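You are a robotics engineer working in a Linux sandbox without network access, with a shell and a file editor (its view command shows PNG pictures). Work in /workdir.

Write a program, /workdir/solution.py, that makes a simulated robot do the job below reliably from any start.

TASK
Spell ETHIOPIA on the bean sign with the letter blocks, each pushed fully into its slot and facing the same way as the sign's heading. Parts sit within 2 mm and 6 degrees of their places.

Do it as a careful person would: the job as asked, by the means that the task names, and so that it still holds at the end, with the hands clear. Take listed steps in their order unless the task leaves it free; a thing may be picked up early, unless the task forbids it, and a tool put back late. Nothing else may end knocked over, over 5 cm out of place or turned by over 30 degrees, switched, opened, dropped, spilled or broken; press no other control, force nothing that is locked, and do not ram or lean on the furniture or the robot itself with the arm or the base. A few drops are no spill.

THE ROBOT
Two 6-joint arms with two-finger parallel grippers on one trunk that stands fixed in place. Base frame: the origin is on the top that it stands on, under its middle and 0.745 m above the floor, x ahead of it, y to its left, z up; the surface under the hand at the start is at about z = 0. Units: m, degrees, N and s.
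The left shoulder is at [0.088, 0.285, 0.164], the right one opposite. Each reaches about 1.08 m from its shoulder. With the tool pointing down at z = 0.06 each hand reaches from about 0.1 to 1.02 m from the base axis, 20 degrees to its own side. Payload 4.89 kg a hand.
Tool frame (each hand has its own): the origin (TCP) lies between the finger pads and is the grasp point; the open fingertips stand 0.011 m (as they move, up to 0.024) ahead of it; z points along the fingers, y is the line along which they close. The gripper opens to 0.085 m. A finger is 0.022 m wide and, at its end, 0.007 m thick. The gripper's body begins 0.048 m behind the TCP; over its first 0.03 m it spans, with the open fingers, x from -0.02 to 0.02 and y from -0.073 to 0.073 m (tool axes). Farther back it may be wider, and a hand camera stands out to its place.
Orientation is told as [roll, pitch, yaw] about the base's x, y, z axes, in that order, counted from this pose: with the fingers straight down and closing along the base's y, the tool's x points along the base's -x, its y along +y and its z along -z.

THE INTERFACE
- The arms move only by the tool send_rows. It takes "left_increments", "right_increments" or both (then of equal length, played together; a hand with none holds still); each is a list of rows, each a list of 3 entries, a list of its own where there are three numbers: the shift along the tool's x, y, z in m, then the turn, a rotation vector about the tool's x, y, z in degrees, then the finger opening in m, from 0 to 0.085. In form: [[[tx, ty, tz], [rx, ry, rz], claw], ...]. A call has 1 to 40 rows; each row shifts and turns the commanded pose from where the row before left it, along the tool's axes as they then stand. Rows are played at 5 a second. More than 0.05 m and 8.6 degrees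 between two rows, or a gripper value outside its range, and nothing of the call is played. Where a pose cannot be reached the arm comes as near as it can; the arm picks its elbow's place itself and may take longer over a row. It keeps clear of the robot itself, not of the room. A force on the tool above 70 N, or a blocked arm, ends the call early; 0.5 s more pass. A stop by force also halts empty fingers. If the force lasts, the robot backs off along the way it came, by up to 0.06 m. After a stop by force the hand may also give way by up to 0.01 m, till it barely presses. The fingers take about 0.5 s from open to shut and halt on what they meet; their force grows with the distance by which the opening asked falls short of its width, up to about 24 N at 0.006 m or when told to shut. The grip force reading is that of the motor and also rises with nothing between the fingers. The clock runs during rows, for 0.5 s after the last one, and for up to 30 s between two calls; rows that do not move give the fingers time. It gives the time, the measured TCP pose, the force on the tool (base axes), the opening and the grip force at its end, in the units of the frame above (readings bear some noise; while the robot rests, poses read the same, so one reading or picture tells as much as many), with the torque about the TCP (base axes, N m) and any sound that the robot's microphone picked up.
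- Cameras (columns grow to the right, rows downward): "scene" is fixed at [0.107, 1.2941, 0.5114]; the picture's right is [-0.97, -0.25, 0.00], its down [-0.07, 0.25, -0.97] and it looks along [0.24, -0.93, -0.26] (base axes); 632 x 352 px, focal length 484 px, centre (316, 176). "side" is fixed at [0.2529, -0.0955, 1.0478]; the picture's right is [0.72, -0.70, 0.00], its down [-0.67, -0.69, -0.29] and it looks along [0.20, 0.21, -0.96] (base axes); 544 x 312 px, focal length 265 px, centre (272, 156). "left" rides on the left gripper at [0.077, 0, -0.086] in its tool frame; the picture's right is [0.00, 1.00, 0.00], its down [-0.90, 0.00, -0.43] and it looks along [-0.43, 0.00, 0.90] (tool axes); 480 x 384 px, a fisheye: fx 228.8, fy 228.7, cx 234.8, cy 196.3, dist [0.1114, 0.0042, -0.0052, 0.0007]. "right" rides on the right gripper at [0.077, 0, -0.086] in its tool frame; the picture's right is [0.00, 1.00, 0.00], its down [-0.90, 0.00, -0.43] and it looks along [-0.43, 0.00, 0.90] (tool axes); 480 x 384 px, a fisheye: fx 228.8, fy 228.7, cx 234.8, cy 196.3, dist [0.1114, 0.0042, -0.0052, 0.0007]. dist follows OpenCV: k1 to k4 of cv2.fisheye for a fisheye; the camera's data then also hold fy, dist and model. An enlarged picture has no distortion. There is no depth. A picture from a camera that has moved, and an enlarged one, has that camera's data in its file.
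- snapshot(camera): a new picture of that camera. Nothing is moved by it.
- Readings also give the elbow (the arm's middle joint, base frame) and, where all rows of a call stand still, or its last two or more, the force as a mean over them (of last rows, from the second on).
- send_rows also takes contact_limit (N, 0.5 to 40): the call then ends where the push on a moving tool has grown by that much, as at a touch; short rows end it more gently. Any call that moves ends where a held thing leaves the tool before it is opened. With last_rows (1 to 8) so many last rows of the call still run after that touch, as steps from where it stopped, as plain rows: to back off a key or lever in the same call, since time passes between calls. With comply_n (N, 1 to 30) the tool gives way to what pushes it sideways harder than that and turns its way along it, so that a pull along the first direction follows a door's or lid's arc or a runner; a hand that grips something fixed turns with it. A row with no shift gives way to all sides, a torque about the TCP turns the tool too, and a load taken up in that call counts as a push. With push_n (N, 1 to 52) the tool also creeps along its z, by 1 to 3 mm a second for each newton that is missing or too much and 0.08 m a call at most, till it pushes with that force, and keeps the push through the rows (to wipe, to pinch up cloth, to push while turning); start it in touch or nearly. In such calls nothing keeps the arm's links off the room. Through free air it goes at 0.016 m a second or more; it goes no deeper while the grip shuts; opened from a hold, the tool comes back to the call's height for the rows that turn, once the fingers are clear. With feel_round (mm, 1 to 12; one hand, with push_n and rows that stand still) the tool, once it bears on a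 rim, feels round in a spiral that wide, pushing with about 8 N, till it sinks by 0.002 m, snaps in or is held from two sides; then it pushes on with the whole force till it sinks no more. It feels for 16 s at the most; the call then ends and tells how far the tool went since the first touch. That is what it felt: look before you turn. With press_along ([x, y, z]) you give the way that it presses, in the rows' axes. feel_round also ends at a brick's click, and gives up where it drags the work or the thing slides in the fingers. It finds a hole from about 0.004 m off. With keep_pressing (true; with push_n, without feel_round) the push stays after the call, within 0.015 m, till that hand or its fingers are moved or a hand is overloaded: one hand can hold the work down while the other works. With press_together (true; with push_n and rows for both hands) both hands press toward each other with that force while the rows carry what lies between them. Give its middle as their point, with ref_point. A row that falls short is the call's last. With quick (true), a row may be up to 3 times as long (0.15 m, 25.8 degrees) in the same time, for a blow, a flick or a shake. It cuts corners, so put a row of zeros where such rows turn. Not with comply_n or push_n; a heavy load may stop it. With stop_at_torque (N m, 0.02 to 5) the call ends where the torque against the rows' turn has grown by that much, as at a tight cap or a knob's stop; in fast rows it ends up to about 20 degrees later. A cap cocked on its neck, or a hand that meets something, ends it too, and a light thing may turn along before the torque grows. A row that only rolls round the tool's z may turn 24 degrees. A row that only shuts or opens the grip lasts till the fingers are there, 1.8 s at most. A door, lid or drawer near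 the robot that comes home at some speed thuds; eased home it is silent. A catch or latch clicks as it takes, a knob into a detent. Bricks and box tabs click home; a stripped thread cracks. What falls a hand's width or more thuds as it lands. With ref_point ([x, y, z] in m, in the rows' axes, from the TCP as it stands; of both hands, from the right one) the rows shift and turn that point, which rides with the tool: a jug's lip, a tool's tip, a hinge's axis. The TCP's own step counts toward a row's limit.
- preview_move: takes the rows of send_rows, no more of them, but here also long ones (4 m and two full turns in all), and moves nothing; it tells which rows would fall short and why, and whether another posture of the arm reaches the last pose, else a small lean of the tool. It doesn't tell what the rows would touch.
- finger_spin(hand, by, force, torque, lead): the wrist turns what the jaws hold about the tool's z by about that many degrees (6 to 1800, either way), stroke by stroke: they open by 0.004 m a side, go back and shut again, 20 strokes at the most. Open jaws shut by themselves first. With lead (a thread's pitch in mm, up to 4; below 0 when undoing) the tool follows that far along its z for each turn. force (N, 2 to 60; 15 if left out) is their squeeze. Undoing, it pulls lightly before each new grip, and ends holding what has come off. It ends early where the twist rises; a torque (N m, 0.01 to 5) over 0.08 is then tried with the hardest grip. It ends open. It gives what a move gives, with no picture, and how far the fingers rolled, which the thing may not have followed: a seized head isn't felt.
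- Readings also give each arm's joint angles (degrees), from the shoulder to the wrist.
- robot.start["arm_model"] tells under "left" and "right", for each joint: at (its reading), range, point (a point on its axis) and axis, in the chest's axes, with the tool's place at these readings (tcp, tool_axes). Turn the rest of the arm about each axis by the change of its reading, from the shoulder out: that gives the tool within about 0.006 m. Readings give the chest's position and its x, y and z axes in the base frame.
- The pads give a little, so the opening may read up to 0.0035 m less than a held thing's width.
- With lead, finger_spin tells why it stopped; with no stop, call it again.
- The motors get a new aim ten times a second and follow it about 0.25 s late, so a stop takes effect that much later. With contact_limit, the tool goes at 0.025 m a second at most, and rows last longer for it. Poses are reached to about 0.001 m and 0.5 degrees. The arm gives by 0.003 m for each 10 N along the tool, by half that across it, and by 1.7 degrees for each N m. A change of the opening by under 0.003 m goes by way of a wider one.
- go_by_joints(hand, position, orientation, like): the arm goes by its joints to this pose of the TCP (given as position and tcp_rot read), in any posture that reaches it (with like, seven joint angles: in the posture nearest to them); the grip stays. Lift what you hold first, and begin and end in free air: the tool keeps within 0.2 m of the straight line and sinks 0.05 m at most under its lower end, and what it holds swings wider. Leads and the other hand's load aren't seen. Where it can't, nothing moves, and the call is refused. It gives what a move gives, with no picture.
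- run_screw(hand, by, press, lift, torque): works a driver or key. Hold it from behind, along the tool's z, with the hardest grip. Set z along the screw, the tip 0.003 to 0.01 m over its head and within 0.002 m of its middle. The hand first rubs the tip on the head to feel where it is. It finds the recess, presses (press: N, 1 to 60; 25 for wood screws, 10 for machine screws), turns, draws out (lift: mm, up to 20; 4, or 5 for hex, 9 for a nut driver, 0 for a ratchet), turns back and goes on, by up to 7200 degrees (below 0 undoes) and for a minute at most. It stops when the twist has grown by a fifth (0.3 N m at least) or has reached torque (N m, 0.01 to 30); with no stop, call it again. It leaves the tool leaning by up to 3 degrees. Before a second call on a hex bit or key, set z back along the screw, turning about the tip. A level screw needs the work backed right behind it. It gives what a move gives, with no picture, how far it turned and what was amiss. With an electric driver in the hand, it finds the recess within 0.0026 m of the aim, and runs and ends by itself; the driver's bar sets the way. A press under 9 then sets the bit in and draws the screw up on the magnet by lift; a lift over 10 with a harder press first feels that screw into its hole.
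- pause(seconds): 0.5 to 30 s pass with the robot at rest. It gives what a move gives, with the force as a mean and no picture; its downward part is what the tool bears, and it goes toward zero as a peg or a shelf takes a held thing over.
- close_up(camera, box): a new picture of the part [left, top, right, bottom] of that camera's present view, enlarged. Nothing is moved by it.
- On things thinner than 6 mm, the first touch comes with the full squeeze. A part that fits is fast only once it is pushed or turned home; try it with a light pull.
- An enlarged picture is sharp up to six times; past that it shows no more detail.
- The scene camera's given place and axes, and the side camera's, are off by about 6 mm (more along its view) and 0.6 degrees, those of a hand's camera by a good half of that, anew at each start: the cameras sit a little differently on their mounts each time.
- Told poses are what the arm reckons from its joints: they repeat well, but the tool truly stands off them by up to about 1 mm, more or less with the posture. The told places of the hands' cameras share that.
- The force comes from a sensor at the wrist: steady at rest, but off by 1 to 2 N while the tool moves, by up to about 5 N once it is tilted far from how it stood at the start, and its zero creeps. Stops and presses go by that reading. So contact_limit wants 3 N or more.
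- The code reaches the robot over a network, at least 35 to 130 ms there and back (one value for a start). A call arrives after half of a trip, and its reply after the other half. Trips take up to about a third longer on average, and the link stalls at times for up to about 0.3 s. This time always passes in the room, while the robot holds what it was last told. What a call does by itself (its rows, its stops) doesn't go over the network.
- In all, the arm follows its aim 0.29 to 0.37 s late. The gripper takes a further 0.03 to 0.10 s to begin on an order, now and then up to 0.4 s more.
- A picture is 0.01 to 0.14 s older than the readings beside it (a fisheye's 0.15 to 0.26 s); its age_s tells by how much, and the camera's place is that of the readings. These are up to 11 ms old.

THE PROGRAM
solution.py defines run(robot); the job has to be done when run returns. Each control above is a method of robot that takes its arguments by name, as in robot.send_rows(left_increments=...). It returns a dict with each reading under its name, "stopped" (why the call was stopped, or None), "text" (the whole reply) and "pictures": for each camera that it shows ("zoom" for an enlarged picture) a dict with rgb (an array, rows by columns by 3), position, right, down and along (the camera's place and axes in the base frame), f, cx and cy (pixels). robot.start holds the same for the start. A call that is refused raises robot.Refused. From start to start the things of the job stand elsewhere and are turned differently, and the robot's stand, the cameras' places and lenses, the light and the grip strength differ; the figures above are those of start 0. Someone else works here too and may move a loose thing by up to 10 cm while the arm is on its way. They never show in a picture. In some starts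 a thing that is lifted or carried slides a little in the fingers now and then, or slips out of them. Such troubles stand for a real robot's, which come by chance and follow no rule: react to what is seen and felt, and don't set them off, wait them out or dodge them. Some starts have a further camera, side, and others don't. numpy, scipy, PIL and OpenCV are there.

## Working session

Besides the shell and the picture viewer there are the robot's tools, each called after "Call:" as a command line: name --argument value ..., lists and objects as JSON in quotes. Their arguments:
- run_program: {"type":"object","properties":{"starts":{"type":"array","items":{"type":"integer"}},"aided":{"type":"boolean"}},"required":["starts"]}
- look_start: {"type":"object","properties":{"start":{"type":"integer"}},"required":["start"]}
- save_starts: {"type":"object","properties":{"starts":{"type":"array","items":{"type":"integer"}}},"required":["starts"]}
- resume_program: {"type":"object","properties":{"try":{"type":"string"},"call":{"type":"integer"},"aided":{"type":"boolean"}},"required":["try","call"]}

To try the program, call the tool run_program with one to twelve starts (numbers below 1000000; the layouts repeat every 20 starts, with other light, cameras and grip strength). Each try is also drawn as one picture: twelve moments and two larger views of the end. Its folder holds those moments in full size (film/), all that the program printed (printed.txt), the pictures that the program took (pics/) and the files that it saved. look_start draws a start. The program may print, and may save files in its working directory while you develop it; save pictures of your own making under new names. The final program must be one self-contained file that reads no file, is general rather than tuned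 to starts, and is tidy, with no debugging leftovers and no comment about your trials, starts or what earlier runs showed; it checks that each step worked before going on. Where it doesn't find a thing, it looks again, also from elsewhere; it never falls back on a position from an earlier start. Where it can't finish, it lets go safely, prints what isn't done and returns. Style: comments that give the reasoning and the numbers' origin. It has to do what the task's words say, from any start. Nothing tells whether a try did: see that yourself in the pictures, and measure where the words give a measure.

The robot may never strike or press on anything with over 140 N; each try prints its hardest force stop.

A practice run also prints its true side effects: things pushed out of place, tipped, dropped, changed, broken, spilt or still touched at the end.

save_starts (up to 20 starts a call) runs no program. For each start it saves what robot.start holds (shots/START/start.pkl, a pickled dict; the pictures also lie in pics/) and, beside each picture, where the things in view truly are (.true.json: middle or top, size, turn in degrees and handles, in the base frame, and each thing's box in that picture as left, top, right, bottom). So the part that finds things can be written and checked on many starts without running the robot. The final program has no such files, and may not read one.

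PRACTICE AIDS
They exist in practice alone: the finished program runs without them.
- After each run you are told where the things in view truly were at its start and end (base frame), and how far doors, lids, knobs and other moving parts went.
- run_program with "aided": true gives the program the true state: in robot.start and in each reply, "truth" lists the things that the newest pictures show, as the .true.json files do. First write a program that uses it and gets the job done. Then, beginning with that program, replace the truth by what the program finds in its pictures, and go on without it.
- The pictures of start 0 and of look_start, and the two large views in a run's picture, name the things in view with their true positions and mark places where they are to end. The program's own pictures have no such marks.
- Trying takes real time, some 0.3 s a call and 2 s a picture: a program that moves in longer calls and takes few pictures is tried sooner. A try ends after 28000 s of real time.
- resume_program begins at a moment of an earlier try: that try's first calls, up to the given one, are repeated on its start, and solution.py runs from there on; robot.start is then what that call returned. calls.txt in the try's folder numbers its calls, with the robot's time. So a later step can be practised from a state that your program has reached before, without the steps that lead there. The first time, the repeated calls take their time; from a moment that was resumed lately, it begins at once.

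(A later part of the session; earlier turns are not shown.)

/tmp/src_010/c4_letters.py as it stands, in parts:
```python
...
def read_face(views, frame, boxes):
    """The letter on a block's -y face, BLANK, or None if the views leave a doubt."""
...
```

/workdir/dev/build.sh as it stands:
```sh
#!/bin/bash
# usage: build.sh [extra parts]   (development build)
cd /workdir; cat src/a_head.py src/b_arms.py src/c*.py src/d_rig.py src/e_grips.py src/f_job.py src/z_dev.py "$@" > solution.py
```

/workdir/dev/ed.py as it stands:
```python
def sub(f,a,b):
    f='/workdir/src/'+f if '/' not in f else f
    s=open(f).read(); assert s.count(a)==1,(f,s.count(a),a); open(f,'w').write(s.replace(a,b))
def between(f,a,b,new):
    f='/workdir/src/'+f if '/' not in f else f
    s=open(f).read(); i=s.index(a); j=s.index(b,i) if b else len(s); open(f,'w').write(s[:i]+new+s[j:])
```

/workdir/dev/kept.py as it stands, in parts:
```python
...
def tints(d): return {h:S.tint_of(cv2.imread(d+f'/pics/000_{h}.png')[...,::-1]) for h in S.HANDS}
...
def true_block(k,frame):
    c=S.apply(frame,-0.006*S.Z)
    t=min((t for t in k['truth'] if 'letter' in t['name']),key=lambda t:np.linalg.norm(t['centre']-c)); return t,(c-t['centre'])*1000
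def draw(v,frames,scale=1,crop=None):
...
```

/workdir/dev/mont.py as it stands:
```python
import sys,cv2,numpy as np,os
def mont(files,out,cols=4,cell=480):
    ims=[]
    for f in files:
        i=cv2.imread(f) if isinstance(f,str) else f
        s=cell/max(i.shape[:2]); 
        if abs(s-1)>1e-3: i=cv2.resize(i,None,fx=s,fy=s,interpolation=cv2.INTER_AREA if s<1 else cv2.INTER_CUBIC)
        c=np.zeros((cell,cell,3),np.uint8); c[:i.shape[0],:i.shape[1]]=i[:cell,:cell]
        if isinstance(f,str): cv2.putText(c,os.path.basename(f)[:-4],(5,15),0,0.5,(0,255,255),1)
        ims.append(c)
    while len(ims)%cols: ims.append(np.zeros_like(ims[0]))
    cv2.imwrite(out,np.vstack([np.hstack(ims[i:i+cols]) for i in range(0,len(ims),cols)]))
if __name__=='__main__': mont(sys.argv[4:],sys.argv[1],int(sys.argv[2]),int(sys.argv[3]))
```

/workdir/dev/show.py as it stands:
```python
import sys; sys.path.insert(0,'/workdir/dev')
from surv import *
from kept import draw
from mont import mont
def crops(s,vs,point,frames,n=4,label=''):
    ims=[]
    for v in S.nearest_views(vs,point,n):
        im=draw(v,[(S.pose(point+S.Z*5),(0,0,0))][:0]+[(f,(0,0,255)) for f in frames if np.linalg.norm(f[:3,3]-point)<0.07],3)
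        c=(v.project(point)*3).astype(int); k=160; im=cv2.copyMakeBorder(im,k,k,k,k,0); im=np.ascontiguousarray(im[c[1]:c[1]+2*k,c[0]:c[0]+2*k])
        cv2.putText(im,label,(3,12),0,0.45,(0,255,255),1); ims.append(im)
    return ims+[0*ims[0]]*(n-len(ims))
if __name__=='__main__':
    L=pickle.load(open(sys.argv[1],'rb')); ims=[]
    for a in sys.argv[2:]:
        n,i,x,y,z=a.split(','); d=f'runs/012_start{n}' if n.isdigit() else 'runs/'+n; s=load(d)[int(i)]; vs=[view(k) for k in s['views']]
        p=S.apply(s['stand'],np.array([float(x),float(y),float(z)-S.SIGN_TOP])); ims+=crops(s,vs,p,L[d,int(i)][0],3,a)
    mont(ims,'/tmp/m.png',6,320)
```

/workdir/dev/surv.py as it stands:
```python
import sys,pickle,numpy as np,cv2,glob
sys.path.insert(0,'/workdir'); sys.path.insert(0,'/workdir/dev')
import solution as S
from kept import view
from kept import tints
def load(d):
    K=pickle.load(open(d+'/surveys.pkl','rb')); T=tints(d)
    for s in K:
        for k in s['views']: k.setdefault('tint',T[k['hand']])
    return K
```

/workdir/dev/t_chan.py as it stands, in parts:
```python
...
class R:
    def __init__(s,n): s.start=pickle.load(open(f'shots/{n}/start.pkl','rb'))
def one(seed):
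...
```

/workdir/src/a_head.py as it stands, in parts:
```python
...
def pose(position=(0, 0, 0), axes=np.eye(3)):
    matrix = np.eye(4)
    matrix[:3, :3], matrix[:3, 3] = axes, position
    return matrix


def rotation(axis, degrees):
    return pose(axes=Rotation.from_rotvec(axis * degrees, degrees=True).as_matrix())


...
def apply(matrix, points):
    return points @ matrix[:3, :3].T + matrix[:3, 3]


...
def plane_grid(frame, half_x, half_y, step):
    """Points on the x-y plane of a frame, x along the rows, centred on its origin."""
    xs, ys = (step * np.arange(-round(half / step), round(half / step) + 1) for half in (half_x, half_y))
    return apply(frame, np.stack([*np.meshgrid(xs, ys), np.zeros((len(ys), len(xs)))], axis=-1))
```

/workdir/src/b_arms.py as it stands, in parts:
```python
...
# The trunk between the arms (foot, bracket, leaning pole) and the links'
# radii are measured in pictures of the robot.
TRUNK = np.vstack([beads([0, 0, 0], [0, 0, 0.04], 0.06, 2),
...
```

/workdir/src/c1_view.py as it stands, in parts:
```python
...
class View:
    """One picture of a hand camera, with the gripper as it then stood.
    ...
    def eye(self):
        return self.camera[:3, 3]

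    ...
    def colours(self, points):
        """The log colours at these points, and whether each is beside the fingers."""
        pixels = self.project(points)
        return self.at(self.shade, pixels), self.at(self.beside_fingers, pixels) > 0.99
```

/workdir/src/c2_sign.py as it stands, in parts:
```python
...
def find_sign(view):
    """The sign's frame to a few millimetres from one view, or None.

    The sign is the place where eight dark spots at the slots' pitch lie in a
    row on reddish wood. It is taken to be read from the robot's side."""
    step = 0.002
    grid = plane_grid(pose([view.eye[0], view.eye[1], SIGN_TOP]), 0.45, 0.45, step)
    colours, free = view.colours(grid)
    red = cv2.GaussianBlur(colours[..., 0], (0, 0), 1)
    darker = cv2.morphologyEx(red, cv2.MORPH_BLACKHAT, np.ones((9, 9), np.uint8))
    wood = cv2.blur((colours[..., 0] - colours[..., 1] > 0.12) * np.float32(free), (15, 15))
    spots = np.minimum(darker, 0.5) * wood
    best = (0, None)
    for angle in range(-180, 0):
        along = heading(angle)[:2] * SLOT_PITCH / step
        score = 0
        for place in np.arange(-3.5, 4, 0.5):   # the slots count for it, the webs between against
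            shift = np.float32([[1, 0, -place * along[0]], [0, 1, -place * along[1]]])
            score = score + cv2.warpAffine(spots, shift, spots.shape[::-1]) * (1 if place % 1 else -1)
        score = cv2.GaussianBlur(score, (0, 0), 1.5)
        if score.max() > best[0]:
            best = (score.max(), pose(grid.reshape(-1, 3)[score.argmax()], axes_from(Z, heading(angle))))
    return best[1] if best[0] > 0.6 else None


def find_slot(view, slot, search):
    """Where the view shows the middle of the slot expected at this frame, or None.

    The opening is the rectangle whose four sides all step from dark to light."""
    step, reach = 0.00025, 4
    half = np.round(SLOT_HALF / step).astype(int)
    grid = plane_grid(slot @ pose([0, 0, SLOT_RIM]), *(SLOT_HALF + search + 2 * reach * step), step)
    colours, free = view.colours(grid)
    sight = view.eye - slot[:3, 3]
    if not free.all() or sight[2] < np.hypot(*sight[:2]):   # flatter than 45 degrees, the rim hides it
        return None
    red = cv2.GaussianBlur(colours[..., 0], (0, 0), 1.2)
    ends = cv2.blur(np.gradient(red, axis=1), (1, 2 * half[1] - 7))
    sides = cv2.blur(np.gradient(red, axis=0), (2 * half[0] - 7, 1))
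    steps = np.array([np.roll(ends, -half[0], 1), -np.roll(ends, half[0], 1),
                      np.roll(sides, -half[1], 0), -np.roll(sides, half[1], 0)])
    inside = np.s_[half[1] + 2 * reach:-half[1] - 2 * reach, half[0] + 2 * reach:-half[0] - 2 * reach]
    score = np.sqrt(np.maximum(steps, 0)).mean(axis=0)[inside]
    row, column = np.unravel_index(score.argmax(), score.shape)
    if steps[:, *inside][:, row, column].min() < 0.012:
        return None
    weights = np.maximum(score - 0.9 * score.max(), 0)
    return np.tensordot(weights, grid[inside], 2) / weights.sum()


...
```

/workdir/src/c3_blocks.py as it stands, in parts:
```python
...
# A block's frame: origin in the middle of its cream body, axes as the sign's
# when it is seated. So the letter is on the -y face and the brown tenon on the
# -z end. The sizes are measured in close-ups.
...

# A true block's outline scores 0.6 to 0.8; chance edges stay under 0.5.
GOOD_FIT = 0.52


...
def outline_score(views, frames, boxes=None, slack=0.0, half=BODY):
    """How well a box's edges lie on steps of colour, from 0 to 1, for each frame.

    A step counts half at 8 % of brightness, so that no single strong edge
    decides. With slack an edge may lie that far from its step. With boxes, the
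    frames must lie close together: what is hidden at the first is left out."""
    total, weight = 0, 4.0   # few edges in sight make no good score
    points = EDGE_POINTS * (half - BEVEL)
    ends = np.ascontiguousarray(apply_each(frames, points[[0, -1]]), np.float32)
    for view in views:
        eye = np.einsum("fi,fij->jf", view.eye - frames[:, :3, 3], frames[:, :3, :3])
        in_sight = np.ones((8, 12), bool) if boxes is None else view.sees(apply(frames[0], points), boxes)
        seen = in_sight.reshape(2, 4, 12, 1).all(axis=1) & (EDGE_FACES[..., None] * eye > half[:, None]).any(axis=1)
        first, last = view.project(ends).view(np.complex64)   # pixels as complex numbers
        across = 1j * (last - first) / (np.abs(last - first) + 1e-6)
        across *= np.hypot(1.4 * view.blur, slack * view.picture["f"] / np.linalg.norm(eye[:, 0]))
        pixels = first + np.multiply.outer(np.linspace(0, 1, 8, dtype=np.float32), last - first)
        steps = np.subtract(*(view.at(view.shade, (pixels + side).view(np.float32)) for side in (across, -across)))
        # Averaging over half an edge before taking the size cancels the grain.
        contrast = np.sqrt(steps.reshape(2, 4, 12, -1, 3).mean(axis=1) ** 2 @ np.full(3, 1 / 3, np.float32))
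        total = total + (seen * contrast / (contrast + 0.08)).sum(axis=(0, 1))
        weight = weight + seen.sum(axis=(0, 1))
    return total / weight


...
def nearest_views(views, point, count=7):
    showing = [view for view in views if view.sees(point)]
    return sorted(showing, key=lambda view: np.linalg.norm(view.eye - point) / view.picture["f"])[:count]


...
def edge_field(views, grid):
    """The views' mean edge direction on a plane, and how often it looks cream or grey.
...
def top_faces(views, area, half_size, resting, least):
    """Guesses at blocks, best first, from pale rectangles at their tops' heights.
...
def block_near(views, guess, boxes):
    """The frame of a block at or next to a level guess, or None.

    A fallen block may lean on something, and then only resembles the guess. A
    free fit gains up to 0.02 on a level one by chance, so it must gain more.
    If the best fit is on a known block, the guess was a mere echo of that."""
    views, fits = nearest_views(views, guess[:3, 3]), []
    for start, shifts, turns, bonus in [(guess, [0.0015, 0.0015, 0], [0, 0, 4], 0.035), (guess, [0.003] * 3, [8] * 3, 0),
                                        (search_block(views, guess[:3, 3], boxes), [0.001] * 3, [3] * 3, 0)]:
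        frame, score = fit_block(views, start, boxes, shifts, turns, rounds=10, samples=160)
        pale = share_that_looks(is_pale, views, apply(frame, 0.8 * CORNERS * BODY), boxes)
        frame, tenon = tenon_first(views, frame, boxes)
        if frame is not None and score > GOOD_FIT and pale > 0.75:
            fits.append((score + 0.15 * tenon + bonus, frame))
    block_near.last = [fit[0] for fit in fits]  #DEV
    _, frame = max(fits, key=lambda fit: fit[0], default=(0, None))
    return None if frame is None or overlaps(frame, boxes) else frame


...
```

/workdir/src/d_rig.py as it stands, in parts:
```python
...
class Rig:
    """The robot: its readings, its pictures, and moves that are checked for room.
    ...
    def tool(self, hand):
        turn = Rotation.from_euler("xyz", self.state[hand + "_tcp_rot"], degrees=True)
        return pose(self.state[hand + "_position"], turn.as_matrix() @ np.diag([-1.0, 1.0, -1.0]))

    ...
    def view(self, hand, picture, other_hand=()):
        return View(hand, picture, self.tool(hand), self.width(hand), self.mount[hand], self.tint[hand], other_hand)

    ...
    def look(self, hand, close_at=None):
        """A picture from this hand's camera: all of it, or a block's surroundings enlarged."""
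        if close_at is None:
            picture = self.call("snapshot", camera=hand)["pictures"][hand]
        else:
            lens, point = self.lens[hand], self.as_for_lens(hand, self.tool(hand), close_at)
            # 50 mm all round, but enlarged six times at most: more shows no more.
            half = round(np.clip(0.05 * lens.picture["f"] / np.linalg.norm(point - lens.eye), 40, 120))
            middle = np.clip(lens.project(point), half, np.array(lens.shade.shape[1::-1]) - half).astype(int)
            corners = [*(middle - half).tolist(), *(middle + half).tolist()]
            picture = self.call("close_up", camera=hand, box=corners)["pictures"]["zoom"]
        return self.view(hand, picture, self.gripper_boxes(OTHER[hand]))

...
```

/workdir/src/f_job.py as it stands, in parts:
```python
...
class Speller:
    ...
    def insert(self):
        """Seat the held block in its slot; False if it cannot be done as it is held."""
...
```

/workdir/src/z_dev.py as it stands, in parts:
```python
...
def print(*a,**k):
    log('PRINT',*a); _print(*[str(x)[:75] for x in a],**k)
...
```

View /tmp/m.png

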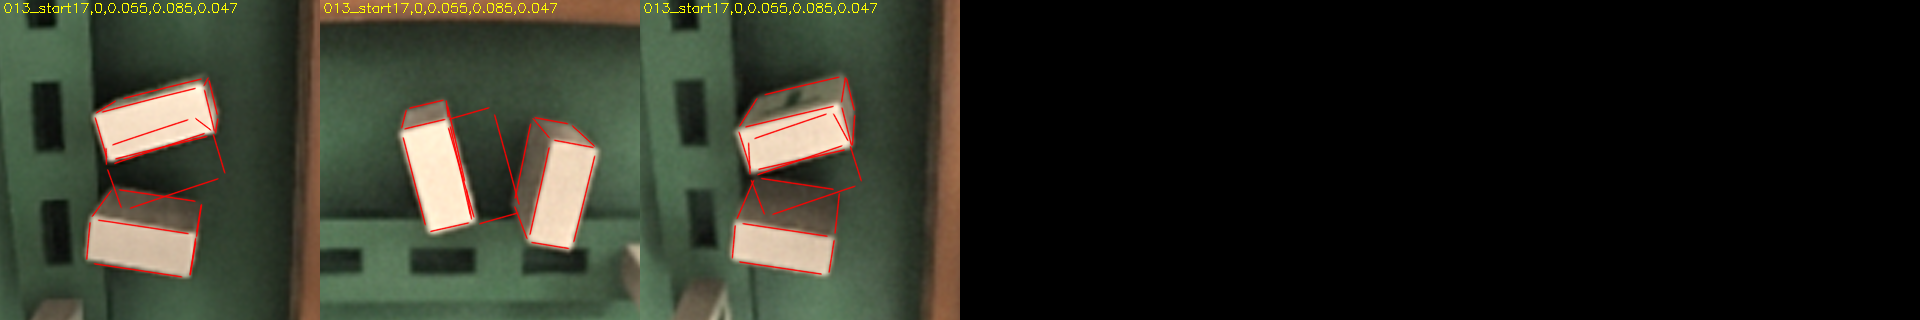

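```bash
cd /workdir; cat > /tmp/mer.py <<'EOF'
import sys; sys.path.insert(0,'/workdir/dev')
from surv import *
L=pickle.load(open('/tmp/found.pkl','rb')); out=[]
for (d,i),(fr,t,notes) in L.items():
    s=load(d)[i]; tr=[t for t in s['truth'] if 'letter' in t['name']]
    for g,f,last in notes:
        if f is None: continue
        t=min(tr,key=lambda t:np.linalg.norm(S.apply(f,-0.006*S.Z)-t['centre'])); e=np.linalg.norm(S.apply(f,-0.006*S.Z)-t['centre'])
        out.append((round(float(max(last)),2),'GHOST' if e>0.012 else 'true',d[5:],i,round(float(f[2,3]),3),t['tilt']))
out.sort(); print(len(out)); print(*out[:10],sep='\n'); print([o for o in out if o[1]=='GHOST'])
EOF
OMP_NUM_THREADS=1 timeout 560 python dev/t_surv.py 'runs/014_*' 0 | grep "MISS\|GHOST\|BAD"; python /tmp/mer.py; OMP_NUM_THREADS=1 timeout 560 python dev/t_surv.py 'runs/01[23]_*' 15 | grep "MISS\|GHOST\|BAD"; python /tmp/mer.py
```

```text
014_start53 0 12 28.0s 12  BAD p(-0.336,0.188,0.008) tilt 90 vs 90 err 2 
014_start56 0 12 29.0s 16  BAD e(-0.349,0.119,0.008) tilt 90 vs 90 err 2 
120
(0.66, 'true', '014_start42', 0, 0.035, 0)
(0.66, 'true', '014_start48', 0, 0.035, 0)
(0.67, 'true', '014_start53', 0, 0.035, 0)
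(0.67, 'true', '014_start53', 0, 0.035, 0)
(0.67, 'true', '014_start55', 0, 0.035, 0)
(0.67, 'true', '014_start57', 0, 0.035, 0)
(0.68, 'true', '014_start41', 0, 0.035, 0)
(0.68, 'true', '014_start41', 0, 0.035, 0)
(0.68, 'true', '014_start56', 0, 0.035, 0)
(0.69, 'true', '014_start41', 0, 0.034, 0)
[]
012_start14 1 12 30.5s 16  BAD t(0.119,0.161,0.029) tilt 90 vs 89 err 3 
012_start14 5 11 16.0s 15 MISS i(-0.021,0.001,0.074) tilt 0 BAD t(0.119,0.161,0.029) tilt 90 vs 90 err 2 
/012_start8 5 11 20.6s 22 MISS p(0.065,-0.108,0.008) tilt 90 i(-0.159,0.145,0.051) tilt 26  GHOST [-0.008, -0.027, 0.092]
/012_start9 1 11 29.2s 17 MISS i(0.012,0.253,0.008) tilt 90  
/013_start0 1 11 24.7s 11 MISS h(0.103,0.375,0.008) tilt 90  
013_start14 1 11 28.6s 16 MISS i(-0.500,0.201,0.029) tilt 0  
013_start17 1 11 13.3s 12 MISS h(0.527,0.106,0.018) tilt 90  
/013_start2 1 11 27.9s 13 MISS p(-0.500,0.200,0.029) tilt 0  
209
(0.56, 'GHOST', '012_start8', 5, 0.092, 0)
(0.65, 'true', '012_start8', 1, 0.035, 0)
(0.66, 'true', '013_start2', 1, 0.08, 0)
(0.68, 'true', '013_start9', 1, 0.035, 0)
(0.69, 'true', '012_start14', 5, 0.08, 0)
(0.7, 'true', '012_start14', 1, 0.051, 0)
(0.71, 'true', '012_start8', 1, 0.035, 0)
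(0.72, 'true', '012_start14', 1, 0.08, 0)
(0.72, 'true', '013_start2', 1, 0.08, 0)
(0.73, 'true', '012_start8', 5, 0.052, 13)
[(0.56, 'GHOST', '012_start8', 5, 0.092, 0)]
```

```bash
cd /workdir; python dev/show.py /tmp/found.pkl 9,1,0.012,0.253,0.008; python - <<'EOF'
import sys; sys.path.insert(0,'/workdir/dev')
from surv import *
L=pickle.load(open('/tmp/found.pkl','rb')); s=load('runs/012_start9')[1]
for g,f,last in L['runs/012_start9',1][2]:
    p=S.apply(np.linalg.inv(s['stand']),g[:3,3])+[0,0,.057]
    if np.hypot(p[0]-0.012,p[1]-0.253)<0.06: print(np.round(p,3), None if f is None else (np.round(S.apply(np.linalg.inv(s['stand']),f[:3,3])+[0,0,.057],3),f[2,:3].round(2)), np.round(last,2))
vs=[view(k) for k in s['views']]
t=[t for t in s['truth'] if 'letter i' in t['name']]; print([(x['centre'],x['yaw']) for x in t])
p=S.apply(s['stand'],np.array([0.012,0.253,0.008-0.057]))
for g in S.top_faces(vs,p,(0.04,0.04),[(1,0.016)],0.05)[:3]: print(g[:3,3])
grid=np.float32(S.plane_grid(S.pose([*p[:2],0.016]),0.012,0.012,0.004)); print(S.edge_field(vs,grid)[1].round(2))
for v in S.nearest_views(vs,p): c=v.colours(p[None]+[0.008,0.012,0.008])[0][0]; print(v.hand,(c-c[1]).round(2),c[1].round(2))
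EOF
```

```text
[0.016 0.26  0.008] None []
[0.008 0.206 0.008] (array([0.009, 0.209, 0.016]), array([-0.03,  0.94, -0.34])) [0.69 0.84 0.85]
[([0.528, 0.113, 0.008], -114.0), ([0.275, 0.147, 0.074], -90.0)]
[0.53364521 0.10879543 0.008     ]
[0.4956452  0.11679543 0.008     ]
[0.5296452  0.07279543 0.008     ]
[[0.55 0.74 0.75 0.75 1.   1.   1.  ]
 [0.21 0.56 0.57 0.75 1.   1.   1.  ]
 [0.21 0.47 0.48 0.57 0.93 1.   1.  ]
 [0.12 0.47 0.48 0.48 0.76 1.   1.  ]
 [0.17 0.47 0.48 0.76 1.   1.   1.  ]
 [0.45 0.51 0.58 0.84 1.   1.   1.  ]
 [0.6  0.7  0.71 0.82 1.   1.   1.  ]]
right [-0.01  0.   -0.03] 5.17
left [ 0.    0.   -0.04] 5.19
right [-0.02  0.   -0.01] 5.2
left [ 0.01  0.   -0.04] 5.11
right [-0.01  0.   -0.02] 5.18
right [ 0.    0.   -0.03] 5.05
right [-0.01  0.   -0.03] 5.13
```

View /tmp/m.png

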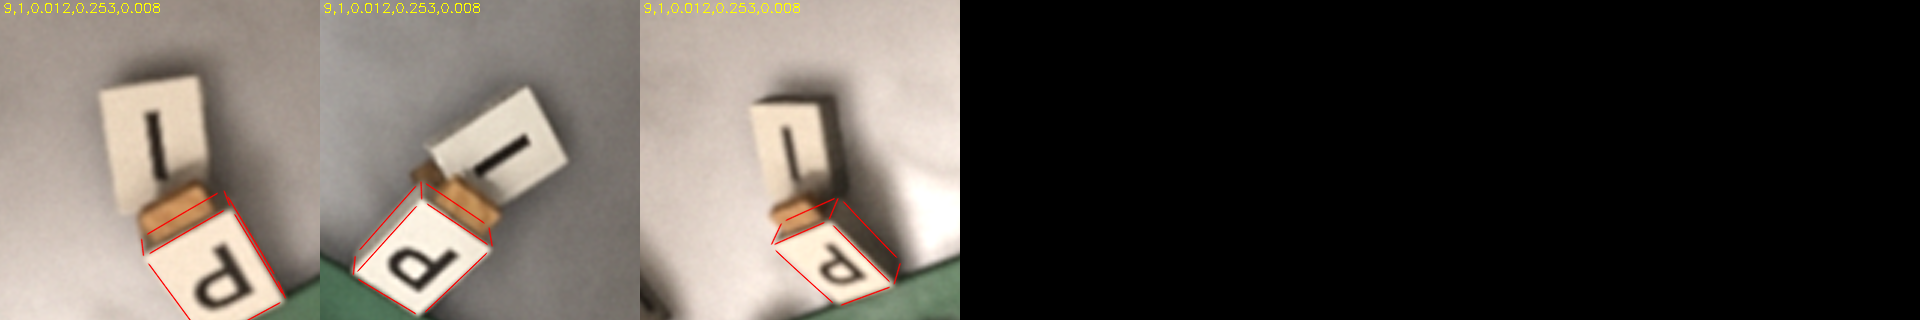

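```bash
cd /workdir; python - <<'EOF'
import sys; sys.path.insert(0,'dev')
from ed import *
sub('c3_blocks.py','''# A true block's outline scores 0.6 to 0.8; chance edges stay under 0.5.
GOOD_FIT = 0.52
''','''# A true block's outline and tenon together score 0.65 to 0.95; chance edges stay under 0.57.
GOOD_FIT = 0.59
''')
sub('c3_blocks.py','''        if frame is not None and score > GOOD_FIT and pale > 0.75:
            fits.append((score + 0.15 * tenon + bonus, frame))
''','''        merit = score + 0.15 * tenon + bonus
        if frame is not None and merit > GOOD_FIT and pale > 0.75:
            fits.append((merit, frame))
''')
EOF
dev/build.sh; python -c "import solution"
```

```text
(no output)
```

Call:
run_program --starts '[43,46,47,49,50,51,52,54,58,59]' --aided true

```text
start 43: the program ran to its end; ended at 502 s after 270 calls; force stops 0; side effects: none; picture: runs/015_start43/film.png
truly, at the start (base frame, m): letter e block middle [0.395, -0.175, 0.008], turned 84.0 degrees; letter t block middle [0.264, -0.139, 0.041], turned -109.0 degrees; letter h block middle [0.404, -0.036, 0.029], turned 91.0 degrees; letter i block middle [0.424, 0.249, 0.018], turned -62.0 degrees; letter o block middle [0.401, 0.054, 0.029], turned -158.0 degrees; letter p block middle [0.267, 0.357, 0.041], turned 16.0 degrees; letter i block middle [0.35, -0.094, 0.041], turned 33.0 degrees; letter a block middle [0.274, 0.193, 0.041], turned -98.0 degrees; letter l block middle [0.305, -0.178, 0.045], turned -90.0 degrees; letter k block middle [0.305, 0.236, 0.045], turned -90.0 degrees; letter n block middle [0.305, 0.098, 0.045], turned -90.0 degrees; letter c block middle [0.305, -0.086, 0.045], turned -90.0 degrees; green parts board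 middle [0.235, 0.075, 0.014], turned -90.0 degrees; bean sign middle [0.175, 0.075, 0.035], turned -90.0 degrees
truly, at the end (base frame, m): letter e block middle [0.175, 0.226, 0.074], turned -90.0 degrees; letter t block middle [0.175, 0.183, 0.074], turned -90.0 degrees; letter h block middle [0.175, 0.139, 0.074], turned -90.0 degrees; letter i block middle [0.176, -0.032, 0.074], turned -90.0 degrees; letter o block middle [0.176, 0.053, 0.074], turned -90.0 degrees; letter p block middle [0.176, 0.01, 0.074], turned -90.0 degrees; letter i block middle [0.175, 0.097, 0.074], turned -90.0 degrees; letter a block middle [0.175, -0.075, 0.074], turned -90.0 degrees
Looking again: stopped in row 8 (left hand): the held thing left the tool; the commanded p
ETHIOPIA is spelt and has been read back from the sign.
real 901 cpu 71

start 46: the program ran to its end; ended at 383 s after 219 calls; force stops 0; side effects: none; picture: runs/015_start46/film.png
truly, at the start (base frame, m): letter e block middle [0.494, 0.175, 0.029], turned 145.0 degrees; letter t block middle [0.492, -0.239, 0.008], turned 90.0 degrees; letter h block middle [0.355, 0.105, 0.041], turned -34.0 degrees; letter i block middle [0.446, -0.001, 0.041], turned 83.0 degrees; letter o block middle [0.351, -0.191, 0.041], turned -171.0 degrees; letter p block middle [0.321, 0.25, 0.041], turned 91.0 degrees; letter i block middle [0.492, -0.18, 0.029], turned 124.0 degrees; letter a block middle [0.494, 0.261, 0.029], turned -12.0 degrees; letter k block middle [0.405, 0.186, 0.045], turned -90.0 degrees; letter n block middle [0.405, 0.048, 0.045], turned -90.0 degrees; letter l block middle [0.405, -0.228, 0.045], turned -90.0 degrees; green parts board middle [0.335, 0.025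, 0.014], turned -90.0 degrees; letter c block middle [0.405, -0.136, 0.045], turned -90.0 degrees; bean sign middle [0.275, 0.025, 0.035], turned -90.0 degrees
truly, at the end (base frame, m): letter e block middle [0.275, 0.175, 0.074], turned -90.0 degrees; letter t block middle [0.275, 0.133, 0.074], turned -90.0 degrees; letter h block middle [0.275, 0.09, 0.074], turned -90.0 degrees; letter i block middle [0.275, 0.046, 0.074], turned -90.0 degrees; letter o block middle [0.275, 0.003, 0.074], turned -90.0 degrees; letter p block middle [0.275, -0.04, 0.074], turned -90.0 degrees; letter i block middle [0.275, -0.083, 0.074], turned -90.0 degrees; letter a block middle [0.275, -0.126, 0.074], turned -90.0 degrees
ETHIOPIA is spelt and has been read back from the sign.
real 696 cpu 37

start 47: the program ran to its end; ended at 428 s after 231 calls; force stops 0; side effects: none; picture: runs/015_start47/film.png
truly, at the start (base frame, m): letter e block middle [0.433, -0.187, 0.029], turned -125.0 degrees; letter t block middle [0.297, -0.078, 0.041], turned 77.0 degrees; letter h block middle [0.295, 0.214, 0.041], turned -178.0 degrees; letter i block middle [0.458, 0.19, 0.008], turned -99.0 degrees; letter o block middle [0.454, -0.056, 0.029], turned -56.0 degrees; letter p block middle [0.287, 0.361, 0.041], turned -162.0 degrees; letter i block middle [0.443, -0.11, 0.029], turned 104.0 degrees; letter a block middle [0.464, 0.066, 0.008], turned -97.0 degrees; letter k block middle [0.355, 0.236, 0.045], turned -90.0 degrees; letter l block middle [0.355, -0.178, 0.045], turned -90.0 degrees; letter n block middle [0.355, 0.098, 0.045], turned -90.0 degrees; letter c block middle [0.355, -0.086, 0.045], turned -90.0 degrees
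truly, at the end (base frame, m): letter e block middle [0.225, 0.225, 0.074], turned -90.0 degrees; letter t block middle [0.225, 0.182, 0.074], turned -90.0 degrees; letter h block middle [0.225, 0.14, 0.074], turned -90.0 degrees; letter i block middle [0.225, -0.032, 0.074], turned -90.0 degrees; letter o block middle [0.226, 0.053, 0.074], turned -90.0 degrees; letter p block middle [0.225, 0.01, 0.074], turned -90.0 degrees; letter i block middle [0.225, 0.096, 0.074], turned -90.0 degrees; letter a block middle [0.225, -0.075, 0.074], turned -90.0 degrees
ETHIOPIA is spelt and has been read back from the sign.
real 770 cpu 37

start 49: the program ran to its end; ended at 377 s after 217 calls; force stops 0; side effects: none; picture: runs/015_start49/film.png
truly, at the start (base frame, m): letter e block middle [0.479, 0.188, 0.029], turned -16.0 degrees; letter t block middle [0.357, 0.366, 0.041], turned -137.0 degrees; letter h block middle [0.504, 0.386, 0.029], turned 124.0 degrees; letter i block middle [0.527, 0.115, 0.008], turned -117.0 degrees; letter o block middle [0.36, 0.055, 0.041], turned 142.0 degrees; letter p block middle [0.41, 0.435, 0.029], turned 66.0 degrees; letter i block middle [0.365, 0.209, 0.041], turned -35.0 degrees; letter a block middle [0.345, 0.273, 0.041], turned -11.0 degrees; letter c block middle [0.405, -0.036, 0.045], turned -90.0 degrees; letter l block middle [0.405, -0.128, 0.045], turned -90.0 degrees; letter n block middle [0.405, 0.148, 0.045], turned -90.0 degrees; green parts board middle [0.335, 0.125, 0.014], turned -90.0 degrees; bean sign middle [0.275, 0.125, 0.035], turned -90.0 degrees; letter k block middle [0.405, 0.286, 0.045], turned -90.0 degrees
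truly, at the end (base frame, m): letter e block middle [0.275, 0.275, 0.074], turned -90.0 degrees; letter t block middle [0.275, 0.232, 0.074], turned -90.0 degrees; letter h block middle [0.275, 0.19, 0.074], turned -90.0 degrees; letter i block middle [0.275, 0.017, 0.074], turned -90.0 degrees; letter o block middle [0.275, 0.104, 0.074], turned -90.0 degrees; letter p block middle [0.275, 0.06, 0.074], turned -90.0 degrees; letter i block middle [0.275, 0.146, 0.074], turned -90.0 degrees; letter a block middle [0.275, -0.025, 0.074], turned -90.0 degrees
ETHIOPIA is spelt and has been read back from the sign.
real 714 cpu 36

start 50: the program ran to its end; ended at 461 s after 250 calls; force stops 0; side effects: none; picture: runs/015_start50/film.png
truly, at the start (base frame, m): letter e block middle [0.369, -0.002, 0.041], turned -64.0 degrees; letter t block middle [0.503, -0.193, 0.029], turned 125.0 degrees; letter h block middle [0.487, 0.192, 0.029], turned -98.0 degrees; letter i block middle [0.343, 0.31, 0.041], turned 176.0 degrees; letter o block middle [0.472, -0.017, 0.029], turned -41.0 degrees; letter p block middle [0.458, 0.356, 0.029], turned -156.0 degrees; letter i block middle [0.474, -0.124, 0.029], turned -108.0 degrees; letter a block middle [0.312, 0.256, 0.041], turned -34.0 degrees; letter l block middle [0.405, -0.228, 0.045], turned -90.0 degrees; letter c block middle [0.405, -0.136, 0.045], turned -90.0 degrees; letter k block middle [0.405, 0.186, 0.045], turned -90.0 degrees; letter n block middle [0.405, 0.048, 0.045], turned -90.0 degrees
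truly, at the end (base frame, m): letter e block middle [0.275, 0.176, 0.074], turned -90.0 degrees; letter t block middle [0.275, 0.132, 0.074], turned -90.0 degrees; letter h block middle [0.275, 0.09, 0.074], turned -90.0 degrees; letter i block middle [0.275, -0.083, 0.074], turned -90.0 degrees; letter o block middle [0.275, 0.003, 0.074], turned -90.0 degrees; letter p block middle [0.275, -0.039, 0.074], turned -90.0 degrees; letter i block middle [0.275, 0.046, 0.074], turned -90.0 degrees; letter a block middle [0.275, -0.126, 0.074], turned -90.0 degrees
Looking again: the block P is not where it was
ETHIOPIA is spelt and has been read back from the sign.
real 872 cpu 64

start 51: the program ran to its end; ended at 376 s after 225 calls; force stops 0; side effects: none; picture: runs/015_start51/film.png
truly, at the start (base frame, m): letter e block middle [0.502, 0.212, 0.029], turned -99.0 degrees; letter t block middle [0.477, -0.069, 0.029], turned -168.0 degrees; letter h block middle [0.337, -0.108, 0.041], turned 85.0 degrees; letter i block middle [0.496, -0.166, 0.008], turned 53.0 degrees; letter o block middle [0.482, 0.093, 0.029], turned -70.0 degrees; letter p block middle [0.366, 0.348, 0.029], turned -112.0 degrees; letter i block middle [0.471, -0.216, 0.029], turned -88.0 degrees; letter a block middle [0.429, 0.35, 0.029], turned -133.0 degrees; letter k block middle [0.405, 0.186, 0.045], turned -90.0 degrees; letter l block middle [0.405, -0.228, 0.045], turned -90.0 degrees; letter c block middle [0.405, -0.136, 0.045], turned -90.0 degrees; letter n block middle [0.405, 0.048, 0.045], turned -90.0 degrees; green parts board middle [0.335, 0.025, 0.014], turned -90.0 degrees; bean sign middle [0.275, 0.025, 0.035], turned -90.0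 degrees
truly, at the end (base frame, m): letter e block middle [0.275, 0.176, 0.074], turned -90.0 degrees; letter t block middle [0.275, 0.132, 0.074], turned -90.0 degrees; letter h block middle [0.275, 0.09, 0.074], turned -90.0 degrees; letter i block middle [0.275, -0.082, 0.074], turned -90.0 degrees; letter o block middle [0.275, 0.003, 0.074], turned -90.0 degrees; letter p block middle [0.275, -0.039, 0.074], turned -90.0 degrees; letter i block middle [0.275, 0.047, 0.074], turned -90.0 degrees; letter a block middle [0.275, -0.126, 0.074], turned -90.0 degrees
ETHIOPIA is spelt and has been read back from the sign.
real 692 cpu 36

start 52: the program ran to its end; ended at 380 s after 213 calls; force stops 0; side effects: none; picture: runs/015_start52/film.png
truly, at the start (base frame, m): letter e block middle [0.43, -0.113, 0.029], turned -149.0 degrees; letter t block middle [0.45, 0.135, 0.029], turned 158.0 degrees; letter h block middle [0.312, 0.074, 0.041], turned 75.0 degrees; letter i block middle [0.441, 0.314, 0.029], turned -128.0 degrees; letter o block middle [0.428, 0.077, 0.029], turned 70.0 degrees; letter p block middle [0.328, 0.406, 0.041], turned 71.0 degrees; letter i block middle [0.469, 0.052, 0.008], turned -79.0 degrees; letter a block middle [0.276, 0.389, 0.041], turned 38.0 degrees; letter k block middle [0.355, 0.286, 0.045], turned -90.0 degrees; letter l block middle [0.355, -0.128, 0.045], turned -90.0 degrees; letter n block middle [0.355, 0.148, 0.045], turned -90.0 degrees; letter c block middle [0.355, -0.036, 0.045], turned -90.0 degrees; green parts board middle [0.285, 0.125, 0.014], turned -90.0 degrees
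truly, at the end (base frame, m): letter e block middle [0.225, 0.276, 0.074], turned -90.0 degrees; letter t block middle [0.225, 0.233, 0.074], turned -90.0 degrees; letter h block middle [0.225, 0.189, 0.074], turned -90.0 degrees; letter i block middle [0.225, 0.147, 0.074], turned -90.0 degrees; letter o block middle [0.226, 0.103, 0.074], turned -90.0 degrees; letter p block middle [0.225, 0.06, 0.074], turned -91.0 degrees; letter i block middle [0.225, 0.017, 0.074], turned -90.0 degrees; letter a block middle [0.226, -0.025, 0.074], turned -90.0 degrees
ETHIOPIA is spelt and has been read back from the sign.
real 737 cpu 37

start 54: the program ran to its end; ended at 407 s after 232 calls; force stops 0; side effects: none; picture: runs/015_start54/film.png
truly, at the start (base frame, m): letter e block middle [0.476, 0.215, 0.029], turned 146.0 degrees; letter t block middle [0.492, 0.094, 0.029], turned 133.0 degrees; letter h block middle [0.499, 0.361, 0.008], turned 103.0 degrees; letter i block middle [0.45, -0.044, 0.041], turned -30.0 degrees; letter o block middle [0.442, -0.252, 0.008], turned -7.0 degrees; letter p block middle [0.341, 0.301, 0.041], turned -39.0 degrees; letter i block middle [0.337, -0.195, 0.041], turned 12.0 degrees; letter a block middle [0.449, 0.28, 0.041], turned -19.0 degrees; letter k block middle [0.405, 0.236, 0.045], turned -90.0 degrees; letter n block middle [0.405, 0.098, 0.045], turned -90.0 degrees; letter l block middle [0.405, -0.178, 0.045], turned -90.0 degrees; letter c block middle [0.405, -0.086, 0.045], turned -90.0 degrees; green parts board middle [0.335, 0.075, 0.014], turned -90.0 degrees; bean sign middle [0.275, 0.075, 0.035], turned -90.0 degrees
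truly, at the end (base frame, m): letter e block middle [0.275, 0.225, 0.074], turned -90.0 degrees; letter t block middle [0.276, 0.182, 0.074], turned -90.0 degrees; letter h block middle [0.275, 0.14, 0.074], turned -90.0 degrees; letter i block middle [0.276, 0.096, 0.074], turned -90.0 degrees; letter o block middle [0.275, 0.054, 0.074], turned -90.0 degrees; letter p block middle [0.275, 0.01, 0.074], turned -90.0 degrees; letter i block middle [0.275, -0.032, 0.074], turned -90.0 degrees; letter a block middle [0.275, -0.076, 0.074], turned -90.0 degrees
ETHIOPIA is spelt and has been read back from the sign.
real 765 cpu 38

start 58: the program ran to its end; ended at 383 s after 207 calls; force stops 0; side effects: none; picture: runs/015_start58/film.png
truly, at the start (base frame, m): letter e block middle [0.282, 0.354, 0.041], turned 77.0 degrees; letter t block middle [0.291, -0.14, 0.041], turned -162.0 degrees; letter h block middle [0.408, 0.073, 0.041], turned -47.0 degrees; letter i block middle [0.308, 0.303, 0.041], turned 140.0 degrees; letter o block middle [0.31, 0.177, 0.041], turned 64.0 degrees; letter p block middle [0.389, 0.3, 0.041], turned 100.0 degrees; letter i block middle [0.308, -0.07, 0.041], turned -83.0 degrees; letter a block middle [0.441, 0.281, 0.029], turned 115.0 degrees; letter n block middle [0.355, 0.098, 0.045], turned -90.0 degrees; letter c block middle [0.355, -0.086, 0.045], turned -90.0 degrees; letter l block middle [0.355, -0.178, 0.045], turned -90.0 degrees; bean sign middle [0.225, 0.075, 0.035], turned -90.0 degrees; green parts board middle [0.285, 0.075, 0.014], turned -90.0 degrees; letter k block middle [0.355, 0.236, 0.045], turned -90.0 degrees
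truly, at the end (base frame, m): letter e block middle [0.225, 0.226, 0.074], turned -90.0 degrees; letter t block middle [0.225, 0.182, 0.074], turned -90.0 degrees; letter h block middle [0.225, 0.139, 0.074], turned -90.0 degrees; letter i block middle [0.225, 0.096, 0.074], turned -90.0 degrees; letter o block middle [0.225, 0.053, 0.074], turned -90.0 degrees; letter p block middle [0.225, 0.01, 0.074], turned -90.0 degrees; letter i block middle [0.225, -0.033, 0.074], turned -90.0 degrees; letter a block middle [0.225, -0.076, 0.074], turned -90.0 degrees
ETHIOPIA is spelt and has been read back from the sign.
real 725 cpu 37

start 59: the program ran to its end; ended at 627 s after 326 calls; force stops 0; side effects: none; picture: runs/015_start59/film.png
truly, at the start (base frame, m): letter e block middle [0.525, 0.306, 0.008], turned 68.0 degrees; letter t block middle [0.517, 0.405, 0.008], turned 127.0 degrees; letter h block middle [0.408, 0.451, 0.029], turned 118.0 degrees; letter i block middle [0.473, 0.109, 0.029], turned -168.0 degrees; letter o block middle [0.454, 0.266, 0.041], turned -162.0 degrees; letter p block middle [0.346, 0.302, 0.041], turned 63.0 degrees; letter i block middle [0.509, -0.043, 0.008], turned 83.0 degrees; letter a block middle [0.474, 0.449, 0.029], turned -85.0 degrees; letter c block middle [0.405, -0.036, 0.045], turned -90.0 degrees; letter n block middle [0.405, 0.148, 0.045], turned -90.0 degrees; bean sign middle [0.275, 0.125, 0.035], turned -90.0 degrees; green parts board middle [0.335, 0.125, 0.014], turned -90.0 degrees; letter l block middle [0.405, -0.128, 0.045], turned -90.0 degrees; letter k block middle [0.405, 0.286, 0.045], turned -90.0 degrees
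truly, at the end (base frame, m): letter e block middle [0.275, 0.276, 0.074], turned -90.0 degrees; letter t block middle [0.275, 0.232, 0.074], turned -90.0 degrees; letter h block middle [0.275, 0.189, 0.074], turned -90.0 degrees; letter i block middle [0.275, 0.146, 0.074], turned -90.0 degrees; letter o block middle [0.275, 0.104, 0.074], turned -90.0 degrees; letter p block middle [0.275, 0.06, 0.074], turned -90.0 degrees; letter i block middle [0.275, 0.017, 0.074], turned -90.0 degrees; letter a block middle [0.275, -0.025, 0.074], turned -90.0 degrees
Looking again: stopped in row 12 (left hand): the held thing left the tool; the commanded 
Looking again: stopped in row 7 (left hand): the held thing left the tool; the commanded p
ETHIOPIA is spelt and has been read back from the sign.
real 1054 cpu 105
```

```bash
cd /workdir; grep "MISS\|BLOCKED\|NUDGE\|OUTSK\|leant\|back . None\|slot False" runs/015_*/dev.txt | cut -c1-120; cat > dev/t_loss.py <<'EOF'
import sys,pickle,numpy as np,glob,collections
from scipy.spatial.transform import Rotation as R
holds=collections.Counter(); secs=collections.Counter()
for d in sorted(sum((glob.glob(g) for g in sys.argv[1:]),[])):
  c=pickle.load(open(d+'/calls.pkl','rb')); prev={}; slides=0; ev=[]
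  for i,(n,k,r) in enumerate(c):
    if n!='send_rows': continue
    for h in ('left','right'):
        w=r[h+'_gripper_width']; p=np.array(r[h+'_position'])
        lost=h in prev and (w<0.01 or ('left the tool' in (r['stopped'] or '') and h in r['stopped']))
        if lost:
            q=prev[h]; ev.append(f"#{i+1} {h} LOST {r['t']-q['t0']:.1f}s after grip, w{q['w']*1000:.0f} F{q['f']:.0f} loc{q['loc'].round()} pos{p.round(2)} rows {len(k.get(h+'_increments',[]))} {(r['stopped'] or '')[8:18]} nth hold {q['n']}")
        if lost or not (0.012<w<0.06) or r[h+'_grasp_force']<12:
            if h in prev: secs[h,round(prev[h]['w'],2)]+=r['t']-prev[h]['t0']
            prev.pop(h,None); continue
        T=R.from_euler('xyz',r[h+'_tcp_rot'],degrees=True).as_matrix()@np.diag([-1,1,-1.])
        b=min((t for t in r['truth'] if 'letter' in t['name']),key=lambda t:np.linalg.norm(t['centre']-p))
        loc=T.T@(b['centre']-p)*1000
        if np.linalg.norm(loc)>80: continue
        if h not in prev: holds[h,round(w,2)]+=1; holds[d]+=1; prev[h]=dict(t0=r['t'],n=holds[d])
        elif np.linalg.norm(loc-prev[h]['loc'])>2 and not {'push_n','contact_limit'}&set(k): slides+=1; ev.append(h[0])
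        prev[h].update(loc=loc,w=w,f=r[h+'_grasp_force'])
  if ev: print(d[5:],*ev)
print({k:v for k,v in holds.items() if isinstance(k,tuple)},{k:round(v) for k,v in secs.items()})
EOF
python dev/t_loss.py 'runs/01[01345]_*'
```

```text
runs/015_start50/dev.txt: 384.5 #193 MISS
010_start2 l
010_start21 #97 left LOST 6.8s after grip, w16 F37 loc[-2.  0. 36.] pos[0.32 0.04 0.19] rows 20 in row 20  nth hold 4 #200 left LOST 1.1s after grip, w16 F37 loc[-2.  0. 35.] pos[0.49 0.02 0.23] rows 0  nth hold 9
010_start23 l l r r
010_start39 l #282 left LOST 34.7s after grip, w36 F25 loc[-4. -0. 19.] pos[0.52 0.   0.2 ] rows 37 in row 24  nth hold 10
010_start4 l l #112 left LOST 1.7s after grip, w16 F25 loc[ 7. -0. 36.] pos[ 0.35 -0.17  0.19] rows 5  nth hold 5 l
011_start2 l l r
011_start21 l l l #150 left LOST 1.9s after grip, w16 F37 loc[-0. -0. 35.] pos[0.5  0.21 0.2 ] rows 6  nth hold 7 r
011_start4 l l
011_start8 l l #194 left LOST 1.9s after grip, w36 F32 loc[ 0.  1. 34.] pos[ 0.38 -0.    0.19] rows 6 in row 6 ( nth hold 13 r r r r
013_start0 l
013_start14 r r r
013_start17 l
013_start2 l l l l
013_start9 #116 left LOST 4.5s after grip, w16 F45 loc[-0.  0. 35.] pos[0.56 0.24 0.19] rows 24 in row 11  nth hold 6 l #270 right LOST 11.2s after grip, w16 F45 loc[ 0.  0. 36.] pos[0.32 0.28 0.19] rows 17 in row 17  nth hold 14
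014_start45 l l
014_start55 l
014_start56 l
014_start57 l r r r
015_start43 #65 left LOST 3.9s after grip, w16 F27 loc[-1.  0. 36.] pos[0.29 0.05 0.19] rows 11 in row 8 ( nth hold 2 r r r r
015_start47 r r
015_start50 l l r
015_start59 l l #99 left LOST 5.3s after grip, w16 F27 loc[ 0.  0. 36.] pos[0.32 0.1  0.2 ] rows 12 in row 12  nth hold 4 r #239 left LOST 3.0s after grip, w36 F28 loc[-6. -0. 18.] pos[0.51 0.4  0.19] rows 7 in row 7 ( nth hold 11
{('left', 0.02): 267, ('right', 0.02): 107, ('right', 0.04): 52, ('left', 0.04): 62, ('right', 0.06): 3, ('left', 0.06): 3} {('left', 0.02): 4527, ('right', 0.02): 2198, ('right', 0.04): 607, ('left', 0.04): 1172, ('right', 0.06): 32, ('left', 0.06): 27}
```

```bash
cd /workdir; cat > dev/final.sh <<'EOF'
#!/bin/bash
cd /workdir; cat src/a_head.py src/b_arms.py src/c*.py src/d_rig.py src/e_grips.py src/f_job.py | grep -v '#DEV$' > solution.py
EOF
chmod +x dev/final.sh; python - <<'EOF'
import sys; sys.path.insert(0,'dev')
from ed import *
sub('c3_blocks.py','total, weight = 0, 4.0 ','total, weight = np.zeros(len(frames)), 4.0 ')
sub('c2_sign.py','''    if steps[:, *inside][:, row, column].min() < 0.012:
''','''    if min(side[inside][row, column] for side in steps) < 0.012:   # 5 % of brightness a mm
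''')
EOF
dev/final.sh; wc solution.py; awk 'length>120{print FILENAME":"NR": "length": "$0}' solution.py; grep -n "log(\|keep(\|DEV\|\.last\b\|\.notes" solution.py; python -m pyflakes solution.py 2>&1 | head; grep -n -i "trial\|start [0-9]\|earlier\|\bruns\b" solution.py
```

```text
 1734 11114 88898 solution.py
solution.py:707: 121:     for start, shifts, turns, bonus in [(guess, [0.0015, 0.0015, 0], [0, 0, 4], 0.035), (guess, [0.003] * 3, [8] * 3, 0),
solution.py:871: 125:     return shifted(rotation(Y, -np.degrees(turn)) @ pose(axes=in_hand[:3, :3]), in_hand[:3, 3] + [shift.real, 0, shift.imag])
solution.py:1425: 124:         if grip.way == 0 and block.letter and self.insertion(hand, block, np.linalg.inv(grip.tool), grip.width) is not None:
solution.py:1512: 122:                 if all(clearance(apply(grip.tool, gripper_points(opening)), giver) > 0.003 for opening in (0.016, 0.036)))
solution.py:1618: 123:             if (lean(tool) < STEEPEST + 20 and clearance(points, self.fixtures[:-1] + self.neighbours(block, spot)) > 0.015
solution.py:1666: 123:         plan = self.plan(wanted, self.blocks) or self.plan(wanted, [block for block in self.blocks if block not in wanted])
314:        self.shade = np.log(cv2.GaussianBlur(np.float32(picture["rgb"] / tint), (0, 0), self.blur) + 12)
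python3.13: No module named pyflakes
473:        numbers = least_squares(lambda trial: np.r_[trial / expected, slot_errors(trial).ravel()],
```

```bash
cd /workdir; dev/build.sh; cat > /tmp/st.py <<'EOF'
import sys; sys.path.insert(0,'/workdir/dev')
from surv import *
import kept, inspect, json
# letter statistics
L=[];B=[]
for d in sorted(glob.glob('runs/01[45]_*')):
    for k in kept.load(d):
        if k['tag'] in('back','again'):
            v=view(k)
            for f in (k['frame'],k['frame']@S.rotation(S.Z,180)):
                S.read_face.last=None; r=S.read_face([v],f,k['extra'])
                if S.read_face.last: (B if r==' ' else L).append((r,*S.read_face.last[1:4]))
print('letters',len(L),sum(l[0] is None for l in L),np.percentile([l[1:] for l in L if l[0]],[0,5,50,95,100],axis=0).round(2)); print('blank',len(B),np.percentile([b[3] for b in B],[50,95,100]).round(2))
for tag in('again','back','held'):
    print(tag,np.percentile([k['score'] for d in glob.glob('runs/01[45]_*') for k in kept.load(d) if k['tag']==tag],[0,0.5,2,50,100]).round(2))
src=inspect.getsource(S.find_sign).replace('return best[1] if best[0] > 0.6 else None','return best[0]'); exec(src,S.__dict__)
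out=[]
for d in sorted(glob.glob('runs/014_*')):
    s=load(d)[0]; out.append([round(float(S.find_sign(view(s['views'][j]))),2) for j in (1,)])
print(out)
for n in range(4):
    st=pickle.load(open(f'shots/{n}/start.pkl','rb'))
    class R: start=st
    print([round(float(S.find_sign(v)),2) for v in S.Rig(R).lens.values()])
EOF
OMP_NUM_THREADS=1 python /tmp/st.py
```

```text
letters 169 0 [[0.01 0.15 0.6 ]
 [0.01 0.16 0.7 ]
 [0.02 0.24 0.75]
 [0.08 0.46 0.78]
 [0.08 0.48 0.81]]
blank 21 [0.02 0.05 0.1 ]
again [0.39 0.44 0.47 0.61 0.68]
back [0.63 0.63 0.63 0.65 0.67]
held [0.86 0.88 0.95 1.   1.  ]
[[3.05], [2.96], [3.09], [3.12], [2.99], [3.08], [3.11], [3.14], [3.12], [2.98]]
[0.43, 0.47]
[0.03, 0.29]
[0.02, 0.35]
[0.03, 0.04]
```

```bash
cd /workdir; grep -B1 -A1 "not where" runs/015_start50/dev.txt | cut -c1-120; cat > /tmp/st2.py <<'EOF'
import sys; sys.path.insert(0,'/workdir/dev')
from surv import *
import kept, inspect
src=inspect.getsource(S.find_sign).replace('return best[1] if best[0] > 0.6 else None','return best[0]'); exec(src,S.__dict__)
out=[]
for d in sorted(glob.glob('runs/01[45]_*')):
    c=pickle.load(open(d+'/calls.pkl','rb')); r=next(x[2] for x in c if x[0]=='snapshot'); i=[x[0] for x in c].index('snapshot')
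    f=sorted(glob.glob(d+'/pics/*_right.png'))[1]; pic=dict(r['pictures']['right'],rgb=cv2.imread(f)[...,::-1])
    rig=S.Rig.__new__(S.Rig); rig.state=c[i-1][2]
    out.append(round(float(S.find_sign(S.View('right',pic,rig.tool('right'),0.085,np.eye(4),kept.tints(d)['right']))),2))
print(sorted(out))
ims=[]
for d in sorted(glob.glob('runs/01[45]_*')):
    for k in kept.load(d):
        if k['tag']=='again' and k['score']<0.47:
            im=kept.draw(view(k),[(k['guess'],(0,0,255)),(k['frame'],(0,255,0))]); t,e=kept.true_block(k,k['frame'])
            cv2.putText(im,f"{d[-7:]} {k['call']} {k['score']:.2f} e{e.round(1)}",(5,15),0,0.5,(0,255,255),1); ims.append(im)
from mont import mont
mont(ims[:8],'/tmp/m.png',4,360)
EOF
OMP_NUM_THREADS=1 python /tmp/st2.py
```

```text
 262.3 #147 again P 0.39 [0.0006 1.99] 0.39 [0.0006 2.06]
 262.3 #147 PRINT Looking again: the block P is not where it was
 313.6 #177 SIGN [0.19 -0.21 0.00] 0.0228 {'left': 3, 'right': 4}
[1.11, 2.91, 3.0, 3.01, 3.02, 3.04, 3.04, 3.05, 3.05, 3.06, 3.07, 3.07, 3.08, 3.08, 3.09, 3.1, 3.11, 3.11, 3.13, 3.18]
```

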